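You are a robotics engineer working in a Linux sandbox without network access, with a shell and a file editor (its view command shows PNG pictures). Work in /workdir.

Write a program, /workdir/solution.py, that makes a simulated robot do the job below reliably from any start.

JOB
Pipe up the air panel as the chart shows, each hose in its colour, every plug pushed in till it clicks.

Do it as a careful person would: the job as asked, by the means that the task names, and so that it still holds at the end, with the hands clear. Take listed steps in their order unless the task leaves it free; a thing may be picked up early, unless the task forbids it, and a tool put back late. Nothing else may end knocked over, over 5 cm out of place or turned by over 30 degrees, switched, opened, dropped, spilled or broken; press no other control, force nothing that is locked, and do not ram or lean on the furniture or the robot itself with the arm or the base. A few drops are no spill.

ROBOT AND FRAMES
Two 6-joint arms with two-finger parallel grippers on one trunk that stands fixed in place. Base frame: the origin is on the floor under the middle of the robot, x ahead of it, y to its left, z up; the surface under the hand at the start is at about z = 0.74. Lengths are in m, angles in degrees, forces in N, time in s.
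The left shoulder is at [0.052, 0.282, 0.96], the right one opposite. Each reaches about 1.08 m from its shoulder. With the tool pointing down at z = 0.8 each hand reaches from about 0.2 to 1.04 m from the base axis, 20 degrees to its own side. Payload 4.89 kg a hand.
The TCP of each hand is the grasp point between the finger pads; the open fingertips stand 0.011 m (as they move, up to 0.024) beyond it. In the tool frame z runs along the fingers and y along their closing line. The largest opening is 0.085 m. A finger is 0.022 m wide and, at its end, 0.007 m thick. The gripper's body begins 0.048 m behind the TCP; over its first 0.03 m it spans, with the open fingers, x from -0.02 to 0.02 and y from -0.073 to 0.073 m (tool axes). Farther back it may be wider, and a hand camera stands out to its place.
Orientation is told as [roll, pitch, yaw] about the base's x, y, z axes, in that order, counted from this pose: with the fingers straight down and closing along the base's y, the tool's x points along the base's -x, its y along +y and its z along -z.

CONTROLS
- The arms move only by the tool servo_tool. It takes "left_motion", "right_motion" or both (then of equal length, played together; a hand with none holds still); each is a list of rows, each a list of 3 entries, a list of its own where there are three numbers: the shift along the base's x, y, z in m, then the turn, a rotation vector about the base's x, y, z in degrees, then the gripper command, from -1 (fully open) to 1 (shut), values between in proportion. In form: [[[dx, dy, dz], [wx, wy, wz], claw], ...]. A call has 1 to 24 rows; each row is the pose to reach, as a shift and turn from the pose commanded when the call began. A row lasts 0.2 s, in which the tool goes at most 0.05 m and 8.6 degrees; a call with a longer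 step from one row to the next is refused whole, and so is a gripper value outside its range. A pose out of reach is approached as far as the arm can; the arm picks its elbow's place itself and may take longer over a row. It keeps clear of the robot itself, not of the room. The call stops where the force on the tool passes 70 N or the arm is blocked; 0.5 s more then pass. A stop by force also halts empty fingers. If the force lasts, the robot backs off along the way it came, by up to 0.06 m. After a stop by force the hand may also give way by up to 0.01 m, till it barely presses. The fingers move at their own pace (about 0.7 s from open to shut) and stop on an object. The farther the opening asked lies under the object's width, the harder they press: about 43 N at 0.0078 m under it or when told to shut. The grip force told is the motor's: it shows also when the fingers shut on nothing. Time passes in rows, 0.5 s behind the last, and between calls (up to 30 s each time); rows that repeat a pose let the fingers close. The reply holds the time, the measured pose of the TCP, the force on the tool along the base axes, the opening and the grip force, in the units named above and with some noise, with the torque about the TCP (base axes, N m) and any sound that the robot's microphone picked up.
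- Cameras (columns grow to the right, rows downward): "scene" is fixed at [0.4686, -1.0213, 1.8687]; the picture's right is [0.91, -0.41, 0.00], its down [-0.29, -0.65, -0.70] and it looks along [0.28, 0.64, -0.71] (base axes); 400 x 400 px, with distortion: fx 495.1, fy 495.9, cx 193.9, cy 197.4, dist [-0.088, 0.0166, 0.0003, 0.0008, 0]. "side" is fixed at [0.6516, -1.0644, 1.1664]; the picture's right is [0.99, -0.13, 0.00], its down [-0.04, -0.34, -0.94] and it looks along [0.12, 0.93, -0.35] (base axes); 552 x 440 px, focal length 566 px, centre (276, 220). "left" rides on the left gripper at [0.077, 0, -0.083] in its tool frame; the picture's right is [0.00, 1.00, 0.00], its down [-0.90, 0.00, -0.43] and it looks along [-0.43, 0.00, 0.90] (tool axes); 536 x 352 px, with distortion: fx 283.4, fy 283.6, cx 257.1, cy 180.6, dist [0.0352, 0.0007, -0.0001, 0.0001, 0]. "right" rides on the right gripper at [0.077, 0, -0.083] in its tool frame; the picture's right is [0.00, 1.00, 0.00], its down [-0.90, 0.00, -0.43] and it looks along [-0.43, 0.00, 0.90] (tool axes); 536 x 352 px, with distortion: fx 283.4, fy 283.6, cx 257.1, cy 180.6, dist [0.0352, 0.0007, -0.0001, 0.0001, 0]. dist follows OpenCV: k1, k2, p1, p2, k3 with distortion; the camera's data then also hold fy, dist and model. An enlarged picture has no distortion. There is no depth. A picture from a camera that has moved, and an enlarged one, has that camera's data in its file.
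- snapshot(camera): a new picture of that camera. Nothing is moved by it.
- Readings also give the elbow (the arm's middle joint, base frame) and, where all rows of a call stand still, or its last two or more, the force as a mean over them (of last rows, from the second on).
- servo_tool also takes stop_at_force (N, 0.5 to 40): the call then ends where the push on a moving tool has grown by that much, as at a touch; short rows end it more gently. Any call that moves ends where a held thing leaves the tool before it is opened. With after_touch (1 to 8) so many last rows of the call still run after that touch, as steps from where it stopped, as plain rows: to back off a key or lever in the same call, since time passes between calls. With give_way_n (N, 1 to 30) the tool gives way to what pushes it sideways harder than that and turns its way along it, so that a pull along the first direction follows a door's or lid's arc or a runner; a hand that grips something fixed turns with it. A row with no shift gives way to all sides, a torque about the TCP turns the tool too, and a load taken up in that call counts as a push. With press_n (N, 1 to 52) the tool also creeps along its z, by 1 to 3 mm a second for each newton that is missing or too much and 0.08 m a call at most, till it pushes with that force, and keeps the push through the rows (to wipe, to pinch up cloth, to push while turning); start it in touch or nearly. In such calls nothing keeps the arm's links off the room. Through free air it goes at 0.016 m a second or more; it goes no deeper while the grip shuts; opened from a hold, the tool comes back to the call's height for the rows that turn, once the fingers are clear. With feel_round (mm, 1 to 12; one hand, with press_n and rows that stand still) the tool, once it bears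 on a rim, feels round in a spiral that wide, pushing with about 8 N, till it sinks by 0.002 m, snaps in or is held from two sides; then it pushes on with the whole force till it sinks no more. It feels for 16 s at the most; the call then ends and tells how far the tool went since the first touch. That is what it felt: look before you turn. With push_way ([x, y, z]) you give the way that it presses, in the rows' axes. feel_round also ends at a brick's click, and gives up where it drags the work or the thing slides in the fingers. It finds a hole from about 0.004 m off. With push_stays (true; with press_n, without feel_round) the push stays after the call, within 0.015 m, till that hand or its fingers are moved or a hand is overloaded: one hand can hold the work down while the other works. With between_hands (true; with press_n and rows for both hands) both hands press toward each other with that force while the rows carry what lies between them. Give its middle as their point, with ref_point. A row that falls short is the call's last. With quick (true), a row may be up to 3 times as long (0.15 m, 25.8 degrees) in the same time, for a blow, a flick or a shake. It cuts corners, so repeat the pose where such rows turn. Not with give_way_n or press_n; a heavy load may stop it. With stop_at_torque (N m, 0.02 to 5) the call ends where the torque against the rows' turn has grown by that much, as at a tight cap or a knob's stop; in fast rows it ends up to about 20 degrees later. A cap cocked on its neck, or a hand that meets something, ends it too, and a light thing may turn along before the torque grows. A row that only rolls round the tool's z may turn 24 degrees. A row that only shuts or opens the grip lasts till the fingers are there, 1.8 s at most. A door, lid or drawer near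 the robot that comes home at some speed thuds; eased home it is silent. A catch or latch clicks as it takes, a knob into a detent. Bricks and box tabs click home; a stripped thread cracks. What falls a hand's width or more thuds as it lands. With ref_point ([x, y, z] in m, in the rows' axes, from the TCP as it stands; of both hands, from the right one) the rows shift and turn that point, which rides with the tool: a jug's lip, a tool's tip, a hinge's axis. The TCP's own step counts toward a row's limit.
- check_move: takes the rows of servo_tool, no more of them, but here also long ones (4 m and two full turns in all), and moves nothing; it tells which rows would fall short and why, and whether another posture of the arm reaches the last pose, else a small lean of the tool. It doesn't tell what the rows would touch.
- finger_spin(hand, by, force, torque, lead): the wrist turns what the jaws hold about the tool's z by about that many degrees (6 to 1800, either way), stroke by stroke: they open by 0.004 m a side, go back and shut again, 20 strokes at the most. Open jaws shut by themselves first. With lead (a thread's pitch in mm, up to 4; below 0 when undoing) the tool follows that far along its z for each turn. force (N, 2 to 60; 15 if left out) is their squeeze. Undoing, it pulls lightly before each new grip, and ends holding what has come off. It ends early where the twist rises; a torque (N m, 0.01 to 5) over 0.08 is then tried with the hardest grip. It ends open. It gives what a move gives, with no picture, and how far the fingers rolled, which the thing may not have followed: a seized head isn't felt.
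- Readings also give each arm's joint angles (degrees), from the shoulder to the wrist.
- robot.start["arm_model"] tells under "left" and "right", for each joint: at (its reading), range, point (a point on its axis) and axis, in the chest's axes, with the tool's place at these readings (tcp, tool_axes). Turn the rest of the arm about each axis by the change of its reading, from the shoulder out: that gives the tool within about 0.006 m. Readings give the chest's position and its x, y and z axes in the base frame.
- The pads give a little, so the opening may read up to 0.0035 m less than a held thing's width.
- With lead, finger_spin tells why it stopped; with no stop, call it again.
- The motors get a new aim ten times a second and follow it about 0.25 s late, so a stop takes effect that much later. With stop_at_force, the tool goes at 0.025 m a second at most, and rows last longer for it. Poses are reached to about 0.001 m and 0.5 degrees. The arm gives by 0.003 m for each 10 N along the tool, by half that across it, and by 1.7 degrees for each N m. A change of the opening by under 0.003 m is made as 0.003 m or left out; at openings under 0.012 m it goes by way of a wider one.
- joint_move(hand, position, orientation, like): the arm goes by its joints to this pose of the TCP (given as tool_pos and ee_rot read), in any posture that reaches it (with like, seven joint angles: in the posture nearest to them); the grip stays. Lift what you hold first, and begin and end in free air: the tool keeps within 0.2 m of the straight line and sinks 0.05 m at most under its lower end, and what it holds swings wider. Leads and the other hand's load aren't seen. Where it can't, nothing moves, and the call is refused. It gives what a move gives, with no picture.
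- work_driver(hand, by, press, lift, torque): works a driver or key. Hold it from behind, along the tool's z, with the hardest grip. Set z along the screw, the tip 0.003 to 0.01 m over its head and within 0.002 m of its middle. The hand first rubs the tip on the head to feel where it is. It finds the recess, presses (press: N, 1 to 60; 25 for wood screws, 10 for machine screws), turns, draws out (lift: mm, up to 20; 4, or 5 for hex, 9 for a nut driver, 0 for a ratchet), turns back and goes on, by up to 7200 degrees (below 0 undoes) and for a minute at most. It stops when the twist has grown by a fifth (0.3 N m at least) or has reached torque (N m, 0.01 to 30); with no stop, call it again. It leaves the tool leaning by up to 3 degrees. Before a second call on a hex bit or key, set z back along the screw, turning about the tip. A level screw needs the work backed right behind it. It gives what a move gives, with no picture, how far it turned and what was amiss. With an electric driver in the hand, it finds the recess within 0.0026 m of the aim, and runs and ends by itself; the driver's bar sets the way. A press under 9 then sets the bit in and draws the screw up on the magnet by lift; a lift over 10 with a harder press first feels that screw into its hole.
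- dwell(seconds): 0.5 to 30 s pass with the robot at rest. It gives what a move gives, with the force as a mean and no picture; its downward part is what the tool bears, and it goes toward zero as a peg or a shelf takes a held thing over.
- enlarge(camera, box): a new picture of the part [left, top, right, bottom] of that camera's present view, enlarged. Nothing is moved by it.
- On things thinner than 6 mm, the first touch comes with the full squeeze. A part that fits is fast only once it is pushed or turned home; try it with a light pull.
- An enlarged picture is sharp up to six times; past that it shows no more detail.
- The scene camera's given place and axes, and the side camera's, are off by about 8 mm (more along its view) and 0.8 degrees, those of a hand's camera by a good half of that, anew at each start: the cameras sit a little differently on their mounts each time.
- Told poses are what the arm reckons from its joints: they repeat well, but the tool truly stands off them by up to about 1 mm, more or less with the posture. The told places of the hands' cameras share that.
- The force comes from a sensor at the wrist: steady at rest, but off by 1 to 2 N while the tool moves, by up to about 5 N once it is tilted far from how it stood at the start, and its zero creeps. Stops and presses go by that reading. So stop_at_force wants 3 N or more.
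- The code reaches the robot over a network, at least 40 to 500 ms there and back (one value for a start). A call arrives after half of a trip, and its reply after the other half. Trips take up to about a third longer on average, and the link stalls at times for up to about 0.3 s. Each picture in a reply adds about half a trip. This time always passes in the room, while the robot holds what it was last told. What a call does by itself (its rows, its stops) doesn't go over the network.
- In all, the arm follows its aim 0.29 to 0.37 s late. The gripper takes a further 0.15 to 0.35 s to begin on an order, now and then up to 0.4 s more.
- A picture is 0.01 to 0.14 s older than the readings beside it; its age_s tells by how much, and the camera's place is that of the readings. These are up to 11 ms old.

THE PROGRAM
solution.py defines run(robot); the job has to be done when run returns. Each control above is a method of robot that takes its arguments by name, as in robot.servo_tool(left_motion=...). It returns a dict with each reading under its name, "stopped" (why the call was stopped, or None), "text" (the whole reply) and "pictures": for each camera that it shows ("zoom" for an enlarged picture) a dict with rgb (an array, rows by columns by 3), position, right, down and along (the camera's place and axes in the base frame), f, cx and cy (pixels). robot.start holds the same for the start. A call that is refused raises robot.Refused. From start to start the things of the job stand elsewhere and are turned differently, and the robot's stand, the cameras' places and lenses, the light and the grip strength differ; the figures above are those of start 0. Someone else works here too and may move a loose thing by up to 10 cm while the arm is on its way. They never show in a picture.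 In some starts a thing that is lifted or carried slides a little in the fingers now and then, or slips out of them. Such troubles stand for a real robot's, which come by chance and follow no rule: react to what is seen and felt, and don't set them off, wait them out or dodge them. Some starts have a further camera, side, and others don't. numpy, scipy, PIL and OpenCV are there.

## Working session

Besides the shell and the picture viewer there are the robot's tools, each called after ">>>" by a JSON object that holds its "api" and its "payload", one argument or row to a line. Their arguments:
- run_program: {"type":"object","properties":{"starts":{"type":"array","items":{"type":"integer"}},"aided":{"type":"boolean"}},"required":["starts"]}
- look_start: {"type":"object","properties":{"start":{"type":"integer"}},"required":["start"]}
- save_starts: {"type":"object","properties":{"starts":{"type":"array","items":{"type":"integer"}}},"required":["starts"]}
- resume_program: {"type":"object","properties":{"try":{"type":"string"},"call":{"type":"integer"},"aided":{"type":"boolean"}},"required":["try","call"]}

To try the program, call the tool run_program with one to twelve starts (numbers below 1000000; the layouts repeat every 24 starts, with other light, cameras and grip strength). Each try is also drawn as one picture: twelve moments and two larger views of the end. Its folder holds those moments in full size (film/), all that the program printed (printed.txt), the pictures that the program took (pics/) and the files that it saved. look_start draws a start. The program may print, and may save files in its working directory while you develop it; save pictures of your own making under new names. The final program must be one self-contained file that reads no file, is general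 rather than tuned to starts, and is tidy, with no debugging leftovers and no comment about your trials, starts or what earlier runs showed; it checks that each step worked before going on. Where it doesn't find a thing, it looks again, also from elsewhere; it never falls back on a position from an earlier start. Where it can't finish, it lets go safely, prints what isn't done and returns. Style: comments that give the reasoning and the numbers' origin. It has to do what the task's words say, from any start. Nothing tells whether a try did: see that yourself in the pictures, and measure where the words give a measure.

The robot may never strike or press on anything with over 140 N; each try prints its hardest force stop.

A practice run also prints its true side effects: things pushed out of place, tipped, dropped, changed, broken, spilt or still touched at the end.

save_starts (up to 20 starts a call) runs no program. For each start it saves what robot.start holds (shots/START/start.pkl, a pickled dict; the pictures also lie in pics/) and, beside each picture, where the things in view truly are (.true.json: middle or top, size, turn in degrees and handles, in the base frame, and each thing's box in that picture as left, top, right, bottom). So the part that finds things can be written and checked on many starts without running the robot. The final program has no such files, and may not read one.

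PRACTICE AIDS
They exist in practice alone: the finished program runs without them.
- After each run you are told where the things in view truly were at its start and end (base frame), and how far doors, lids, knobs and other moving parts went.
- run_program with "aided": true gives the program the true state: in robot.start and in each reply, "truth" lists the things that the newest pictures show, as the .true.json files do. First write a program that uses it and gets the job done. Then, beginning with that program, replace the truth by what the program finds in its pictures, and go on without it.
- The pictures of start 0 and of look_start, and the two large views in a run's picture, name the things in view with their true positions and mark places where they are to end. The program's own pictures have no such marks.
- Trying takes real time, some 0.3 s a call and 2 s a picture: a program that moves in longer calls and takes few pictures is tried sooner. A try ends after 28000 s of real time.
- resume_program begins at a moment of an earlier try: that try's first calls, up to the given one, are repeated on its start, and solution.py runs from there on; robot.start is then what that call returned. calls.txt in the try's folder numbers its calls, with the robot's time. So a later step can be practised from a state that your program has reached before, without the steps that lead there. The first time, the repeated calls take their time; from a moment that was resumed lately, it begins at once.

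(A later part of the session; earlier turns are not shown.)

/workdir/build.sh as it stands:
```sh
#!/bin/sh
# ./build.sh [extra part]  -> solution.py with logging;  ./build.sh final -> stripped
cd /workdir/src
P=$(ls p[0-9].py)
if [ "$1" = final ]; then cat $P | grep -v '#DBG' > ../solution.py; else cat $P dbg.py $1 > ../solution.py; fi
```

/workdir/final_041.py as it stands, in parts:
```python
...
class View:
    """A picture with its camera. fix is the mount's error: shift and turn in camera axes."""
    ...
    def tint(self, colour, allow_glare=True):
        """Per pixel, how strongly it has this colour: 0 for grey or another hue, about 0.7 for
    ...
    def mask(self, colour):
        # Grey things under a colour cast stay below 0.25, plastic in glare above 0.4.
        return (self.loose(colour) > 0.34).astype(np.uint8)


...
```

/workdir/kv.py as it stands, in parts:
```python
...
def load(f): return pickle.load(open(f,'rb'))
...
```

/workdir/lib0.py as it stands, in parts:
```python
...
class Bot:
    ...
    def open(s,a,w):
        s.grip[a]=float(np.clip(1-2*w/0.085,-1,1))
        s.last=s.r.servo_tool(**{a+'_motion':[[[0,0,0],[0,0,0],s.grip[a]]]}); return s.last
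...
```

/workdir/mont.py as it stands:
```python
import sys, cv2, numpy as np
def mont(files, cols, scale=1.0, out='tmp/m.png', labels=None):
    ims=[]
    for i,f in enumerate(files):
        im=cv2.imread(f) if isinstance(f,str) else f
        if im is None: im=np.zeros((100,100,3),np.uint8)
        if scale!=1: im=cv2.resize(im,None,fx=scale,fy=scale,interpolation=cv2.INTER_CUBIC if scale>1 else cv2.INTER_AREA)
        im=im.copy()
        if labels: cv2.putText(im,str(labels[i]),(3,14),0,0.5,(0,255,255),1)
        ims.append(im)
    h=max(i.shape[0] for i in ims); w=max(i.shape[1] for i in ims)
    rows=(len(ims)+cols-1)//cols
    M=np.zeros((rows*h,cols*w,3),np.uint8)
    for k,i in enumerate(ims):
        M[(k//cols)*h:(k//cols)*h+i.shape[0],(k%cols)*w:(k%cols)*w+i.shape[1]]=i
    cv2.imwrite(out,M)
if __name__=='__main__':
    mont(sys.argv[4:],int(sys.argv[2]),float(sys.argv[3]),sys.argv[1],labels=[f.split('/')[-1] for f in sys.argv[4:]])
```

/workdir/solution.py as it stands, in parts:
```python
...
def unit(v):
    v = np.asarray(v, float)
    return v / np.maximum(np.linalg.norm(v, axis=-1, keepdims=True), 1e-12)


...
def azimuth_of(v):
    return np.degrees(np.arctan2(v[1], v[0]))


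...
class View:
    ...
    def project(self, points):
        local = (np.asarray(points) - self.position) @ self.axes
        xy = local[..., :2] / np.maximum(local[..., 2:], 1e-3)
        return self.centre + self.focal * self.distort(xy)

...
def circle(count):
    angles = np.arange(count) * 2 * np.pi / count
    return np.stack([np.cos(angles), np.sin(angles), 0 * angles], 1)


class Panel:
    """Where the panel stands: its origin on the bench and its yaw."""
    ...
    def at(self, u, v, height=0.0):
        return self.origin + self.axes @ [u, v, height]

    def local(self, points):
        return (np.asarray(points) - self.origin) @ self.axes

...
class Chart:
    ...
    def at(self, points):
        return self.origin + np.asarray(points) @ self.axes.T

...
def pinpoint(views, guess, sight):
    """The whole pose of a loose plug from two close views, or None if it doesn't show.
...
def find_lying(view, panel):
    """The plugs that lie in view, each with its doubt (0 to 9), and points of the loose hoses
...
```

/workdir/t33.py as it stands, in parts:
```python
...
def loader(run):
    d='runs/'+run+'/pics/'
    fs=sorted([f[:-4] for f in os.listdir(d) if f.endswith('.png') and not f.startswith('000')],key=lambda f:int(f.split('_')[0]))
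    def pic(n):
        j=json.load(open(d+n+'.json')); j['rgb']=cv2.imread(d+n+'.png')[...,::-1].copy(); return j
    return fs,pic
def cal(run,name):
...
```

```bash
cd /workdir; tail -3 tmp/t39.log; pgrep -f t39.py; python3 - <<'E'
import pickle,numpy as np
R=pickle.load(open('tmp/seats.pkl','rb'))
print(len(R),len({r['run'] for r in R}))
print(np.arange(-1.4,3,.2).round(1))
for lo,hi in((0,.197),(.197,.25),(.25,.4)):
    L=np.array([r['lift'] for r in R if lo<r['dist']<=hi])*1000
    F=L[np.isfinite(L)]
    print(len(L),np.isinf(L).sum(),np.histogram(F,np.arange(-1.4,3,.2))[0],np.median(F).round(2))
for r in R:
    if r['lift']>0.0007: print(r['run'],r['f'],r['key'],round(r['dist'],2),round(r['lift']*1000,2))
E
```

```text
041_start482 643
041_start485 667
041_start486 688
9710
688 28
[-1.4 -1.2 -1.  -0.8 -0.6 -0.4 -0.2 -0.   0.2  0.4  0.6  0.8  1.   1.2
  1.4  1.6  1.8  2.   2.2  2.4  2.6  2.8]
370 4 [  0   0   1   3   5  22  59  79 141  34  16   5   0   0   0   1   0   0
   0   0   0] 0.22
195 3 [ 0  0  1  1  1 29 21 44 73 12  5  1  1  0  0  1  0  1  1  0  0] 0.2
123 4 [ 0  0  0  1  0 12 45 24 21 10  5  1  0  0  0  0  0  0  0  0  0] 0.02
025_start250 305_zoom (1, 'AIR') 0.2 0.86
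025_start250 331_zoom (1, 'A') 0.2 1.16
025_start250 428_zoom (1, 'AIR') 0.21 0.77
025_start251 312_zoom (1, 'A') 0.19 inf
025_start251 314_zoom (1, 'A') 0.19 inf
025_start251 316_zoom (1, 'A') 0.19 inf
025_start252 076_zoom (-1, 'AIR') 0.19 0.92
025_start253 193_zoom (-1, 'IN') 0.2 0.74
025_start253 342_zoom (1, 'B') 0.18 0.72
025_start253 391_zoom (1, 'B') 0.19 0.8
026_start244 190_zoom (-1, 'IN') 0.19 0.89
026_start244 389_zoom (-1, 'IN') 0.32 0.78
026_start245 398_zoom (1, 'IN') 0.19 inf
026_start245 400_zoom (1, 'IN') 0.32 inf
026_start245 402_zoom (1, 'IN') 0.32 inf
026_start245 432_zoom (1, 'IN') 0.31 inf
026_start245 434_zoom (1, 'IN') 0.31 inf
026_start258 451_zoom (-1, 'A') 0.21 0.83
026_start258 463_zoom (1, 'AIR') 0.19 0.81
026_start261 054_zoom (-1, 'P') 0.18 1.63
026_start261 057_zoom (-1, 'P') 0.2 2.21
026_start261 060_zoom (-1, 'P') 0.2 2.16
026_start261 063_zoom (-1, 'P') 0.2 1.73
026_start262 113_zoom (-1, 'A') 0.21 inf
026_start262 116_zoom (-1, 'A') 0.21 inf
026_start262 118_zoom (-1, 'A') 0.21 inf
026_start262 147_zoom (-1, 'A') 0.19 0.75
026_start262 227_zoom (-1, 'IN') 0.19 0.89
026_start262 618_zoom (1, 'OUT') 0.18 0.76
041_start482 327_zoom (1, 'OUT') 0.2 0.74
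041_start482 403_zoom (1, 'OUT') 0.33 0.95
041_start485 415_zoom (-1, 'B') 0.2 0.7
```

```bash
cd /workdir && pkill -f t39.py; cat > t41.py <<'E'
import sys,json
from t33 import loader
run=sys.argv[1]
fs,pic=loader(run)
pc=[l.split() for l in open(f'runs/{run}/calls.txt') if l.split()[3] in('enlarge','snapshot')]
a,b=int(sys.argv[2]),int(sys.argv[3])
for f,c in zip(fs,pc):
    j=json.load(open(f'runs/{run}/pics/{f}.json'))
    if a<=int(c[0])<=b: print(f"{f[:3]}:c{c[0]}:f{j['f']:.0f}:z{j['position'][2]:.2f}:y{j['position'][1]:.2f}",end='  ')
E
python3 t41.py 041_start496 0 999
```

```text
003:c3:f283:z1.21:y-0.15  006:c5:f460:z1.10:y-0.31  009:c7:f446:z1.03:y-0.39  011:c9:f423:z1.00:y-0.21  014:c11:f650:z0.95:y-0.25  016:c13:f283:z1.23:y-0.10  019:c15:f471:z1.13:y-0.52  021:c17:f594:z0.95:y-0.52  024:c19:f597:z0.95:y-0.52  031:c25:f705:z0.90:y-0.53  041:c32:f700:z0.84:y-0.20  042:c33:f1323:z0.84:y-0.20  051:c40:f1050:z0.86:y-0.21  055:c42:f458:z1.12:y-0.35  057:c44:f597:z0.94:y-0.40  060:c46:f597:z0.94:y-0.39  067:c52:f705:z0.90:y-0.43  072:c56:f705:z0.86:y-0.08  073:c57:f1347:z0.86:y-0.08  084:c66:f705:z0.86:y-0.08  085:c67:f1328:z0.86:y-0.08  095:c75:f1062:z0.88:y-0.06  098:c77:f471:z1.13:y-0.52  100:c79:f594:z0.94:y-0.51  102:c81:f597:z0.94:y-0.53  109:c87:f705:z0.90:y-0.53  118:c94:f700:z0.85:y-0.25  119:c95:f1323:z0.85:y-0.25  126:c101:f1073:z0.87:y-0.25  129:c103:f460:z1.12:y-0.40  131:c105:f600:z0.95:y-0.43  133:c107:f600:z0.95:y-0.43  140:c113:f705:z0.90:y-0.45  143:c116:f704:z0.84:y-0.32  144:c117:f1323:z0.84:y-0.32  151:c123:f1061:z0.87:y-0.36  154:c125:f473:z1.13:y-0.52  156:c127:f473:z1.12:y-0.20  158:c129:f1164:z1.10:y-0.20  160:c131:f1164:z1.10:y-0.19  167:c137:f724:z0.90:y-0.15  175:c144:f705:z0.84:y-0.29  176:c145:f1311:z0.84:y-0.29  178:c147:f704:z0.82:y-0.29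  179:c148:f1261:z0.82:y-0.29  187:c155:f1073:z0.85:y-0.29  190:c157:f458:z1.12:y-0.44  192:c159:f594:z0.94:y-0.47  194:c161:f597:z0.95:y-0.47  200:c167:f700:z0.90:y-0.49  204:c170:f695:z0.83:y-0.41  205:c171:f1294:z0.83:y-0.41  213:c178:f1050:z0.86:y-0.46  216:c181:f283:z1.21:y-0.00  219:c183:f460:z1.10:y0.11  221:c185:f446:z1.03:y0.19  223:c187:f421:z1.00:y0.01  225:c189:f650:z0.95:y0.05  227:c191:f468:z1.13:y0.32  229:c193:f622:z0.94:y0.28  232:c195:f626:z0.95:y0.29  238:c201:f764:z0.90:y0.29  246:c208:f763:z0.85:y0.00  247:c209:f1422:z0.85:y0.00  256:c217:f1146:z0.88:y-0.00  258:c219:f456:z1.12:y0.15  260:c221:f636:z0.95:y0.20  262:c223:f632:z0.94:y0.20  268:c229:f763:z0.89:y0.29  273:c233:f753:z0.83:y-0.08  274:c234:f1384:z0.83:y-0.08  283:c242:f1134:z0.85:y-0.09  285:c244:f471:z1.13:y0.32  287:c246:f470:z1.11:y-0.00  289:c248:f684:z0.94:y-0.05  291:c250:f628:z0.94:y-0.10  298:c256:f770:z0.90:y-0.09  305:c263:f769:z0.84:y0.05  306:c264:f1424:z0.84:y0.05  314:c271:f1145:z0.86:y0.05  316:c273:f458:z1.12:y0.20  318:c275:f630:z0.95:y0.21  320:c277:f633:z0.95:y0.23  326:c283:f764:z0.90:y0.24  330:c286:f764:z0.85:y0.12  331:c287:f1424:z0.85:y0.12  337:c293:f1134:z0.87:y0.16  339:c295:f468:z1.13:y0.32  341:c297:f468:z1.11:y0.00  343:c299:f622:z0.95:y0.25  346:c301:f622:z0.95:y0.22  352:c307:f757:z0.90:y0.27  359:c314:f757:z0.83:y0.09  360:c315:f1370:z0.83:y0.09  367:c321:f1134:z0.84:y0.09  369:c323:f458:z1.12:y0.24  371:c325:f634:z0.95:y0.26  373:c327:f637:z0.95:y0.27  377:c331:f458:z1.12:y0.24  379:c333:f458:z1.12:y0.14  381:c335:f460:z1.11:y-0.00  383:c337:f458:z1.12:y-0.06  386:c339:f458:z1.12:y0.14  388:c341:f428:z1.06:y0.09  390:c343:f429:z1.12:y0.02  392:c345:f429:z1.12:y0.16  396:c349:f458:z1.12:y0.24  398:c351:f456:z1.12:y0.14  400:c353:f617:z0.94:y0.34  402:c355:f620:z0.94:y0.36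  406:c359:f458:z1.12:y0.24  408:c361:f456:z1.12:y0.14  410:c363:f458:z1.11:y-0.00  412:c365:f458:z1.12:y-0.06  415:c367:f458:z1.12:y0.14  417:c369:f426:z1.07:y0.09  419:c371:f429:z1.12:y0.02  421:c373:f429:z1.12:y0.16  425:c377:f458:z1.12:y0.24  427:c379:f456:z1.12:y0.14  429:c381:f456:z1.11:y-0.00  431:c383:f634:z0.94:y0.24  433:c385:f638:z0.94:y0.26  439:c391:f763:z0.90:y0.29  443:c394:f763:z0.84:y0.25  444:c395:f1403:z0.84:y0.25  450:c401:f1134:z0.87:y0.30  452:c403:f1698:z0.94:y0.12  455:c406:f1112:z0.89:y-0.21  457:c408:f1120:z0.89:y-0.12  459:c410:f1112:z0.89:y-0.25  462:c412:f1700:z0.94:y-0.19  464:c414:f1112:z0.89:y-0.29  466:c416:f1700:z0.94:y-0.28  469:c419:f1166:z0.89:y0.01  471:c421:f1171:z0.89:y-0.08  473:c423:f1171:z0.89:y0.05  475:c425:f1710:z0.94:y-0.02  477:c427:f1180:z0.89:y0.09  480:c429:f1698:z0.94:y0.12  
```

```bash
cd /workdir && python3 - <<'E'
from mont import mont
d='runs/041_start496/pics/'
fs=['369','371','373','388','390','392','400','402','406','427','431','433']
mont([d+f+'_zoom.png' for f in fs],3,0.9,labels=fs)
E
```

```text
(no output)
```

View /workdir/tmp/m.png

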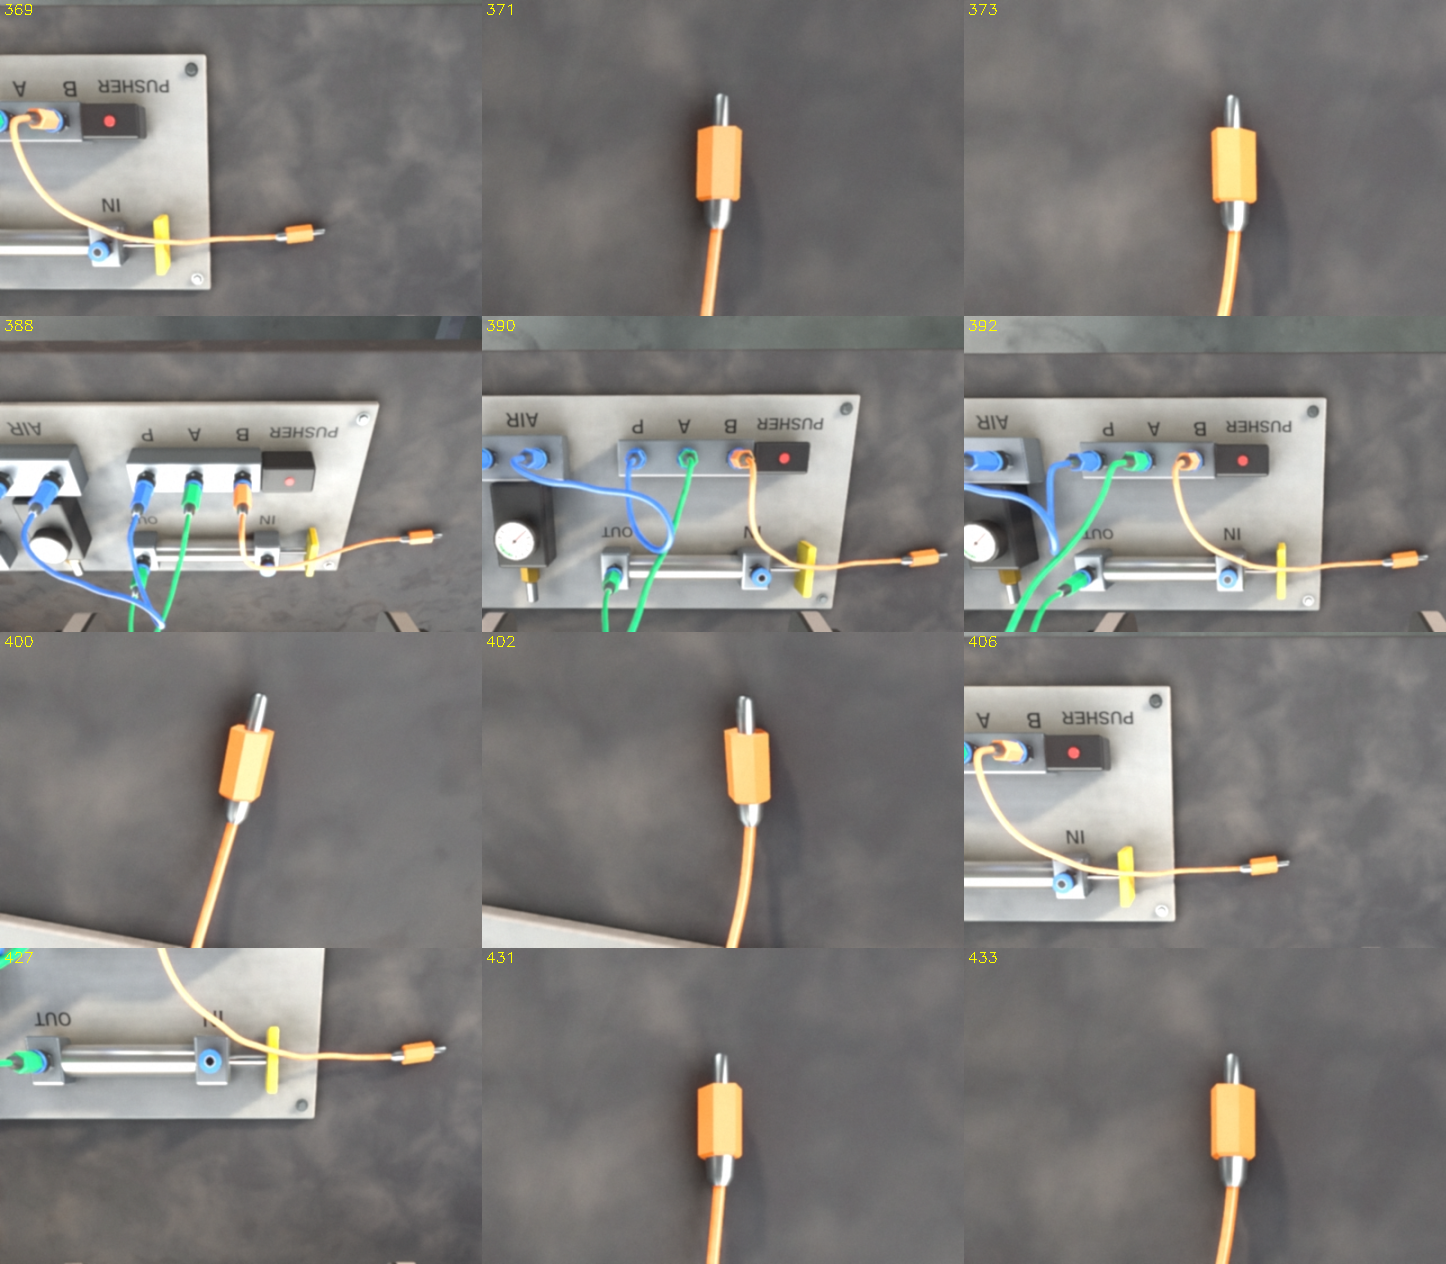

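```bash
cd /workdir && cat > t42.py <<'E'
import sys,importlib.util,numpy as np,cv2
from t33 import loader,cal
from mont import mont
sp=importlib.util.spec_from_file_location('N',sys.argv[1]); N=importlib.util.module_from_spec(sp); sp.loader.exec_module(N)
run='041_start496'
fs,pic=loader(run)
ims=[]
for f in ('371','402','388','392'):
    v=N.View(pic(f+'_zoom'))
    t=v.tint('orange')
    ims+= [v.rgb[...,::-1],np.dstack([np.clip(t*320,0,255)]*2+[v.mask('orange')*255]).astype(np.uint8)]
mont(ims,4,0.7)
def show(f,pts):
    im=pic(f+'_zoom')['rgb']
    for x,y in pts:
        p=im[y-1:y+2,x-1:x+2].mean((0,1)); h=cv2.cvtColor(p[None,None].astype(np.float32),cv2.COLOR_RGB2HSV)[0,0]
        print(f,x,y,p.round(),h.round(2))
show('371',[(x,180) for x in range(240,290,6)])
show('392',[(x,215) for x in range(228,246,2)])
show('392',[(x,280) for x in range(346,360,3)])
E
python3 t42.py final_041.py
```

```text
371 240 180 [230. 149.  79.] [ 27.94   0.66 229.67]
371 246 180 [254. 159.  77.] [ 27.55   0.7  254.44]
371 252 180 [254. 161.  80.] [ 27.83   0.68 253.67]
371 258 180 [255. 212. 146.] [ 36.44   0.43 255.  ]
371 264 180 [255. 214. 150.] [ 36.63   0.41 254.56]
371 270 180 [255. 215. 151.] [ 36.67   0.41 255.  ]
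371 276 180 [254. 214. 149.] [ 36.91   0.42 254.22]
371 282 180 [254. 197. 118.] [ 34.67   0.54 254.11]
371 288 180 [142. 105.  78.] [ 24.87   0.45 142.44]
392 228 215 [177. 179. 181.] [2.0727e+02 3.0000e-02 1.8144e+02]
392 230 215 [178. 180. 182.] [2.1231e+02 2.0000e-02 1.8222e+02]
392 232 215 [179. 180. 183.] [2.2125e+02 2.0000e-02 1.8267e+02]
392 234 215 [180. 180. 182.] [2.4632e+02 1.0000e-02 1.8211e+02]
392 236 215 [183. 179. 178.] [1.2270e+01 3.0000e-02 1.8256e+02]
392 238 215 [207. 197. 183.] [3.6060e+01 1.1000e-01 2.0689e+02]
392 240 215 [248. 243. 217.] [5.0290e+01 1.2000e-01 2.4756e+02]
392 242 215 [255. 255. 221.] [5.98e+01 1.30e-01 2.55e+02]
392 244 215 [252. 244. 201.] [5.0500e+01 2.0000e-01 2.5211e+02]
392 346 280 [253. 242. 184.] [ 50.51   0.27 253.44]
392 349 280 [255. 247. 174.] [ 54.21   0.32 254.56]
392 352 280 [254. 248. 170.] [ 55.73   0.33 254.22]
392 355 280 [254. 246. 169.] [ 54.21   0.33 254.44]
392 358 280 [249. 234. 176.] [ 47.89   0.29 249.22]
```

View /workdir/tmp/m.png

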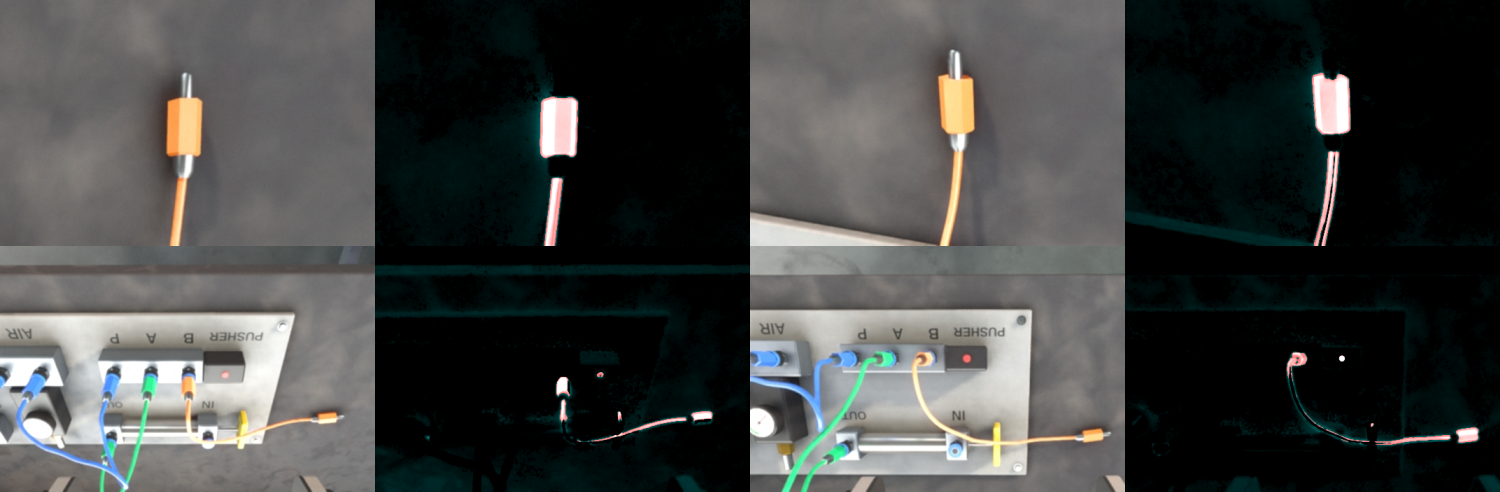

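```bash
cd /workdir && ./build.sh && cp solution.py tmp/dbgsol.py && cat > t43.py <<'E'
import sys,importlib.util,numpy as np,cv2
from t33 import loader,cal
from mont import mont
sp=importlib.util.spec_from_file_location('N','tmp/dbgsol.py'); N=importlib.util.module_from_spec(sp); sp.loader.exec_module(N)
N.note=lambda *a: print('   ',*a)
run='041_start496'
fs,pic=loader(run)
fix,panel=cal(run,'left'); panel=N.Panel(panel.origin,panel.yaw)
ims=[]
for s,a,b in (('369','371','373'),('398','400','402'),('427','431','433')):
    v=N.View(pic(s+'_zoom'),fix)
    plugs,_=N.find_lying(v,panel)
    p=[p for p in plugs if p.colour=='orange' and panel.local(p.centre)[1]>0.3][0]
    print(s,p.centre,N.azimuth_of(p.axis),p.doubt)
    views=[N.View(pic(f+'_zoom'),fix) for f in (a,b)]
    calls=[]
    old=N.fit_outline
    def spy(*a):
        r=old(*a); calls.append(r); return r
    N.fit_outline=spy
    r=N.pinpoint(views,p,N.unit(v.position-p.centre))
    N.fit_outline=old
    q=calls[-1][0]
    for w in views:
        im=cv2.resize(w.rgb[90:270,190:350,::-1],None,fx=2.5,fy=2.5)
        for x in (w.project(q.at(q.CORNERS))-[190,90]+.5)*2.5: cv2.circle(im,tuple(int(t) for t in x),2,(255,0,0),-1)
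        ims.append(im)
mont(ims,4,0.85)
E
python3 t43.py
```

```text
369 [0.7655 0.2943 0.7471] 98.17674553862186 0
    pinpoint [0.7655 0.2938 0.7463] 98 -0.4 miss 1.75 behind 0.74 fill 0.78
398 [0.7653 0.2944 0.747 ] 97.17454985625547 0
    pinpoint [0.7641 0.292  0.7358] 112 -20.7 miss 1.51 behind 0.11 fill 0.52
427 [0.7648 0.2939 0.747 ] 102.98286988207381 1.147674322128296
    pinpoint [0.7655 0.294  0.7466] 98 -1.7 miss 0.21 behind 0.75 fill 0.89
```

View /workdir/tmp/m.png

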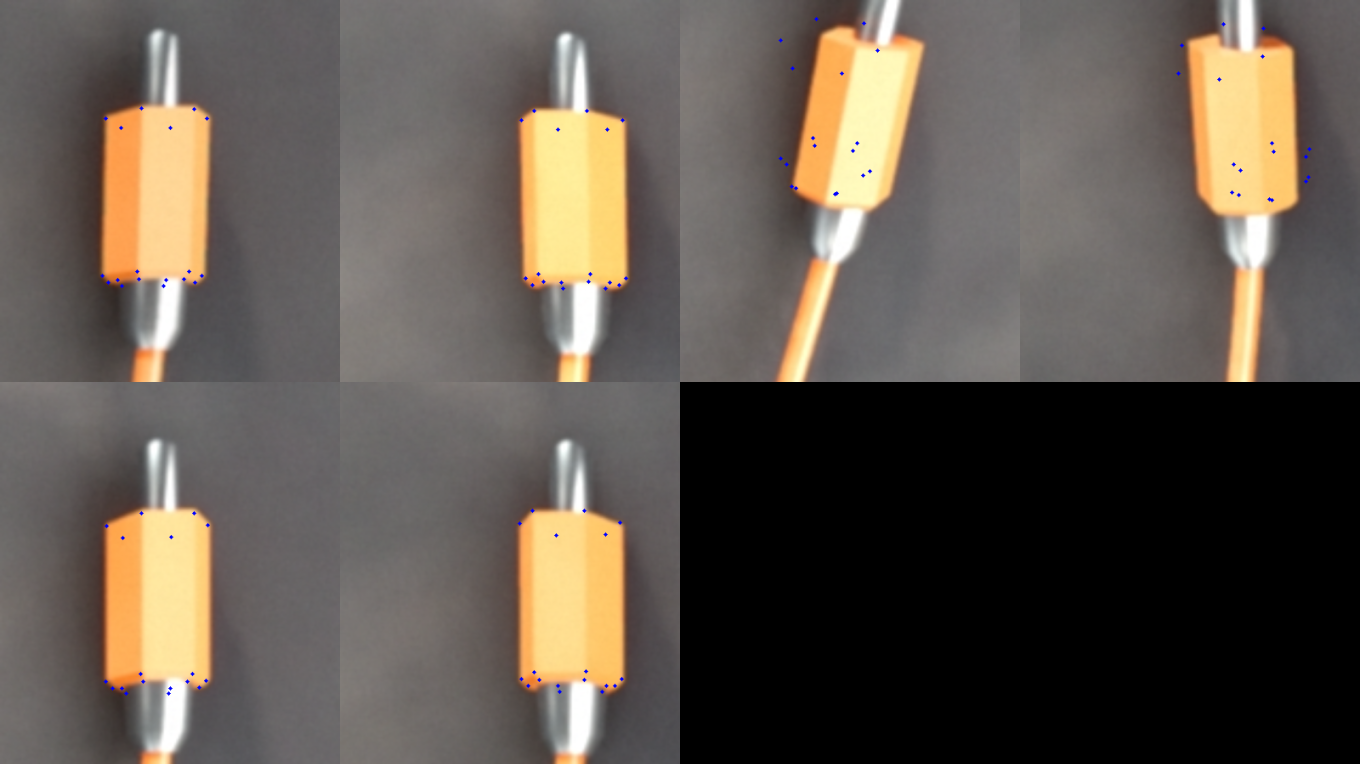

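```bash
cd /workdir && python3 - <<'E'
import cv2,numpy as np
from t33 import loader,S
fs,pic=loader('041_start496')
for f,y in (('373',180),('400',150),('402',150),('431',180),('433',180)):
    P=pic(f+'_zoom'); im=P['rgb']; t=S.View(P).tint('orange')
    print(f,[ (im[y,x].tolist(),int(cv2.cvtColor(im[y:y+1,x:x+1].astype(np.float32),cv2.COLOR_RGB2HSV)[0,0,0]),round(float(t[y,x]),2)) for x in range(240,330,9) if im[y,x,0]>200])
E
```

```text
373 [([246, 167, 97], 28, 0.8), ([255, 232, 147], 47, 0.52), ([255, 236, 152], 48, 0.31), ([255, 239, 154], 50, 0.21), ([255, 215, 118], 42, 0.8), ([255, 217, 119], 43, 0.8)]
400 [([248, 164, 88], 28, 0.8), ([255, 175, 86], 31, 0.8), ([255, 250, 187], 55, 0.0), ([255, 248, 187], 53, 0.0), ([255, 250, 189], 55, 0.0), ([253, 203, 130], 35, 0.77)]
402 [([251, 174, 91], 31, 0.8), ([255, 225, 152], 42, 0.64), ([254, 220, 144], 41, 0.68), ([255, 210, 125], 39, 0.8), ([255, 202, 113], 37, 0.8)]
431 [([215, 130, 69], 25, 0.71), ([254, 170, 83], 30, 0.8), ([255, 222, 149], 41, 0.67), ([255, 232, 162], 45, 0.58), ([255, 230, 159], 44, 0.6), ([254, 207, 120], 38, 0.8)]
433 [([255, 173, 92], 29, 0.8), ([254, 223, 142], 43, 0.7), ([254, 221, 143], 42, 0.69), ([255, 220, 141], 41, 0.71), ([253, 198, 104], 37, 0.8), ([255, 191, 105], 34, 0.8)]
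```

```bash
cd /workdir && cat > t44.py <<'E'
import glob,cv2,numpy as np
from mont import mont
res=[]
for d in sorted(glob.glob('runs/04[1]_*/')+glob.glob('runs/02[56]_*/')):
    best=(0,None,None);wb=0
    for f in sorted(glob.glob(d+'pics/*_zoom.png'))[:200]:
        im=cv2.imread(f)
        if (im[...,2]>248).sum()<200: continue
        rgb=cv2.GaussianBlur(im[...,::-1].astype(np.float32),(0,0),.7)
        hue=cv2.cvtColor(rgb,cv2.COLOR_RGB2HSV)[...,0]; top=rgb.max(2)
        gl=np.clip((top-200)/45,0,1); pur=np.minimum((top-rgb.min(2))/(top+18)*(1+.7*gl),.8)
        g=lambda hi:np.clip((np.minimum(hue-8,hi-hue)+11*gl)/6+.5,0,1)*pur
        a,b=g(38),g(38+14*(top>248))
        new=(b>.27)&(a<=.27)
        if new.sum()>best[0]:
            o=im.copy(); o[new]=(255,0,255); o[new&(b>.34)]=(255,0,0); best=(new.sum(),f,o)
    if best[1]: res.append(best)
res.sort(key=lambda r:-r[0])
print([(int(r[0]),r[1][9:17]+r[1][-13:-9]) for r in res])
mont([r[2] for r in res[:12]],4,0.68,labels=[r[1][9:17]+r[1][-13:-9] for r in res[:12]])
E
timeout 550 python3 t44.py
```

```text
[(7601, 'start496/450'), (5004, 'start245/404'), (4579, 'start4871109'), (3614, 'start490/247'), (2890, 'start257/350'), (2723, 'start253/379'), (2714, 'start244/389'), (2630, 'start497/408'), (2475, 'start485/431'), (2363, 'start251/449'), (2268, 'start249/184'), (2225, 'start498/438'), (2179, 'start503/407'), (2150, 'start240/416'), (2000, 'start260/413'), (1980, 'start256/444'), (1915, 'start259/322'), (1415, 'start263/436'), (1266, 'start2621260'), (1070, 'start482/253'), (1017, 'start502/174'), (972, 'start246/243'), (880, 'start252/370'), (677, 'start261/434'), (635, 'start481/171'), (566, 'start250/436'), (562, 'start247/312'), (438, 'start243/242'), (409, 'start241/233'), (336, 'start486/261'), (307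, 'start255/397'), (235, 'start254/011'), (142, 'start248/220'), (80, 'start242/294'), (55, 'start258/179'), (14, 'start501/205')]
```

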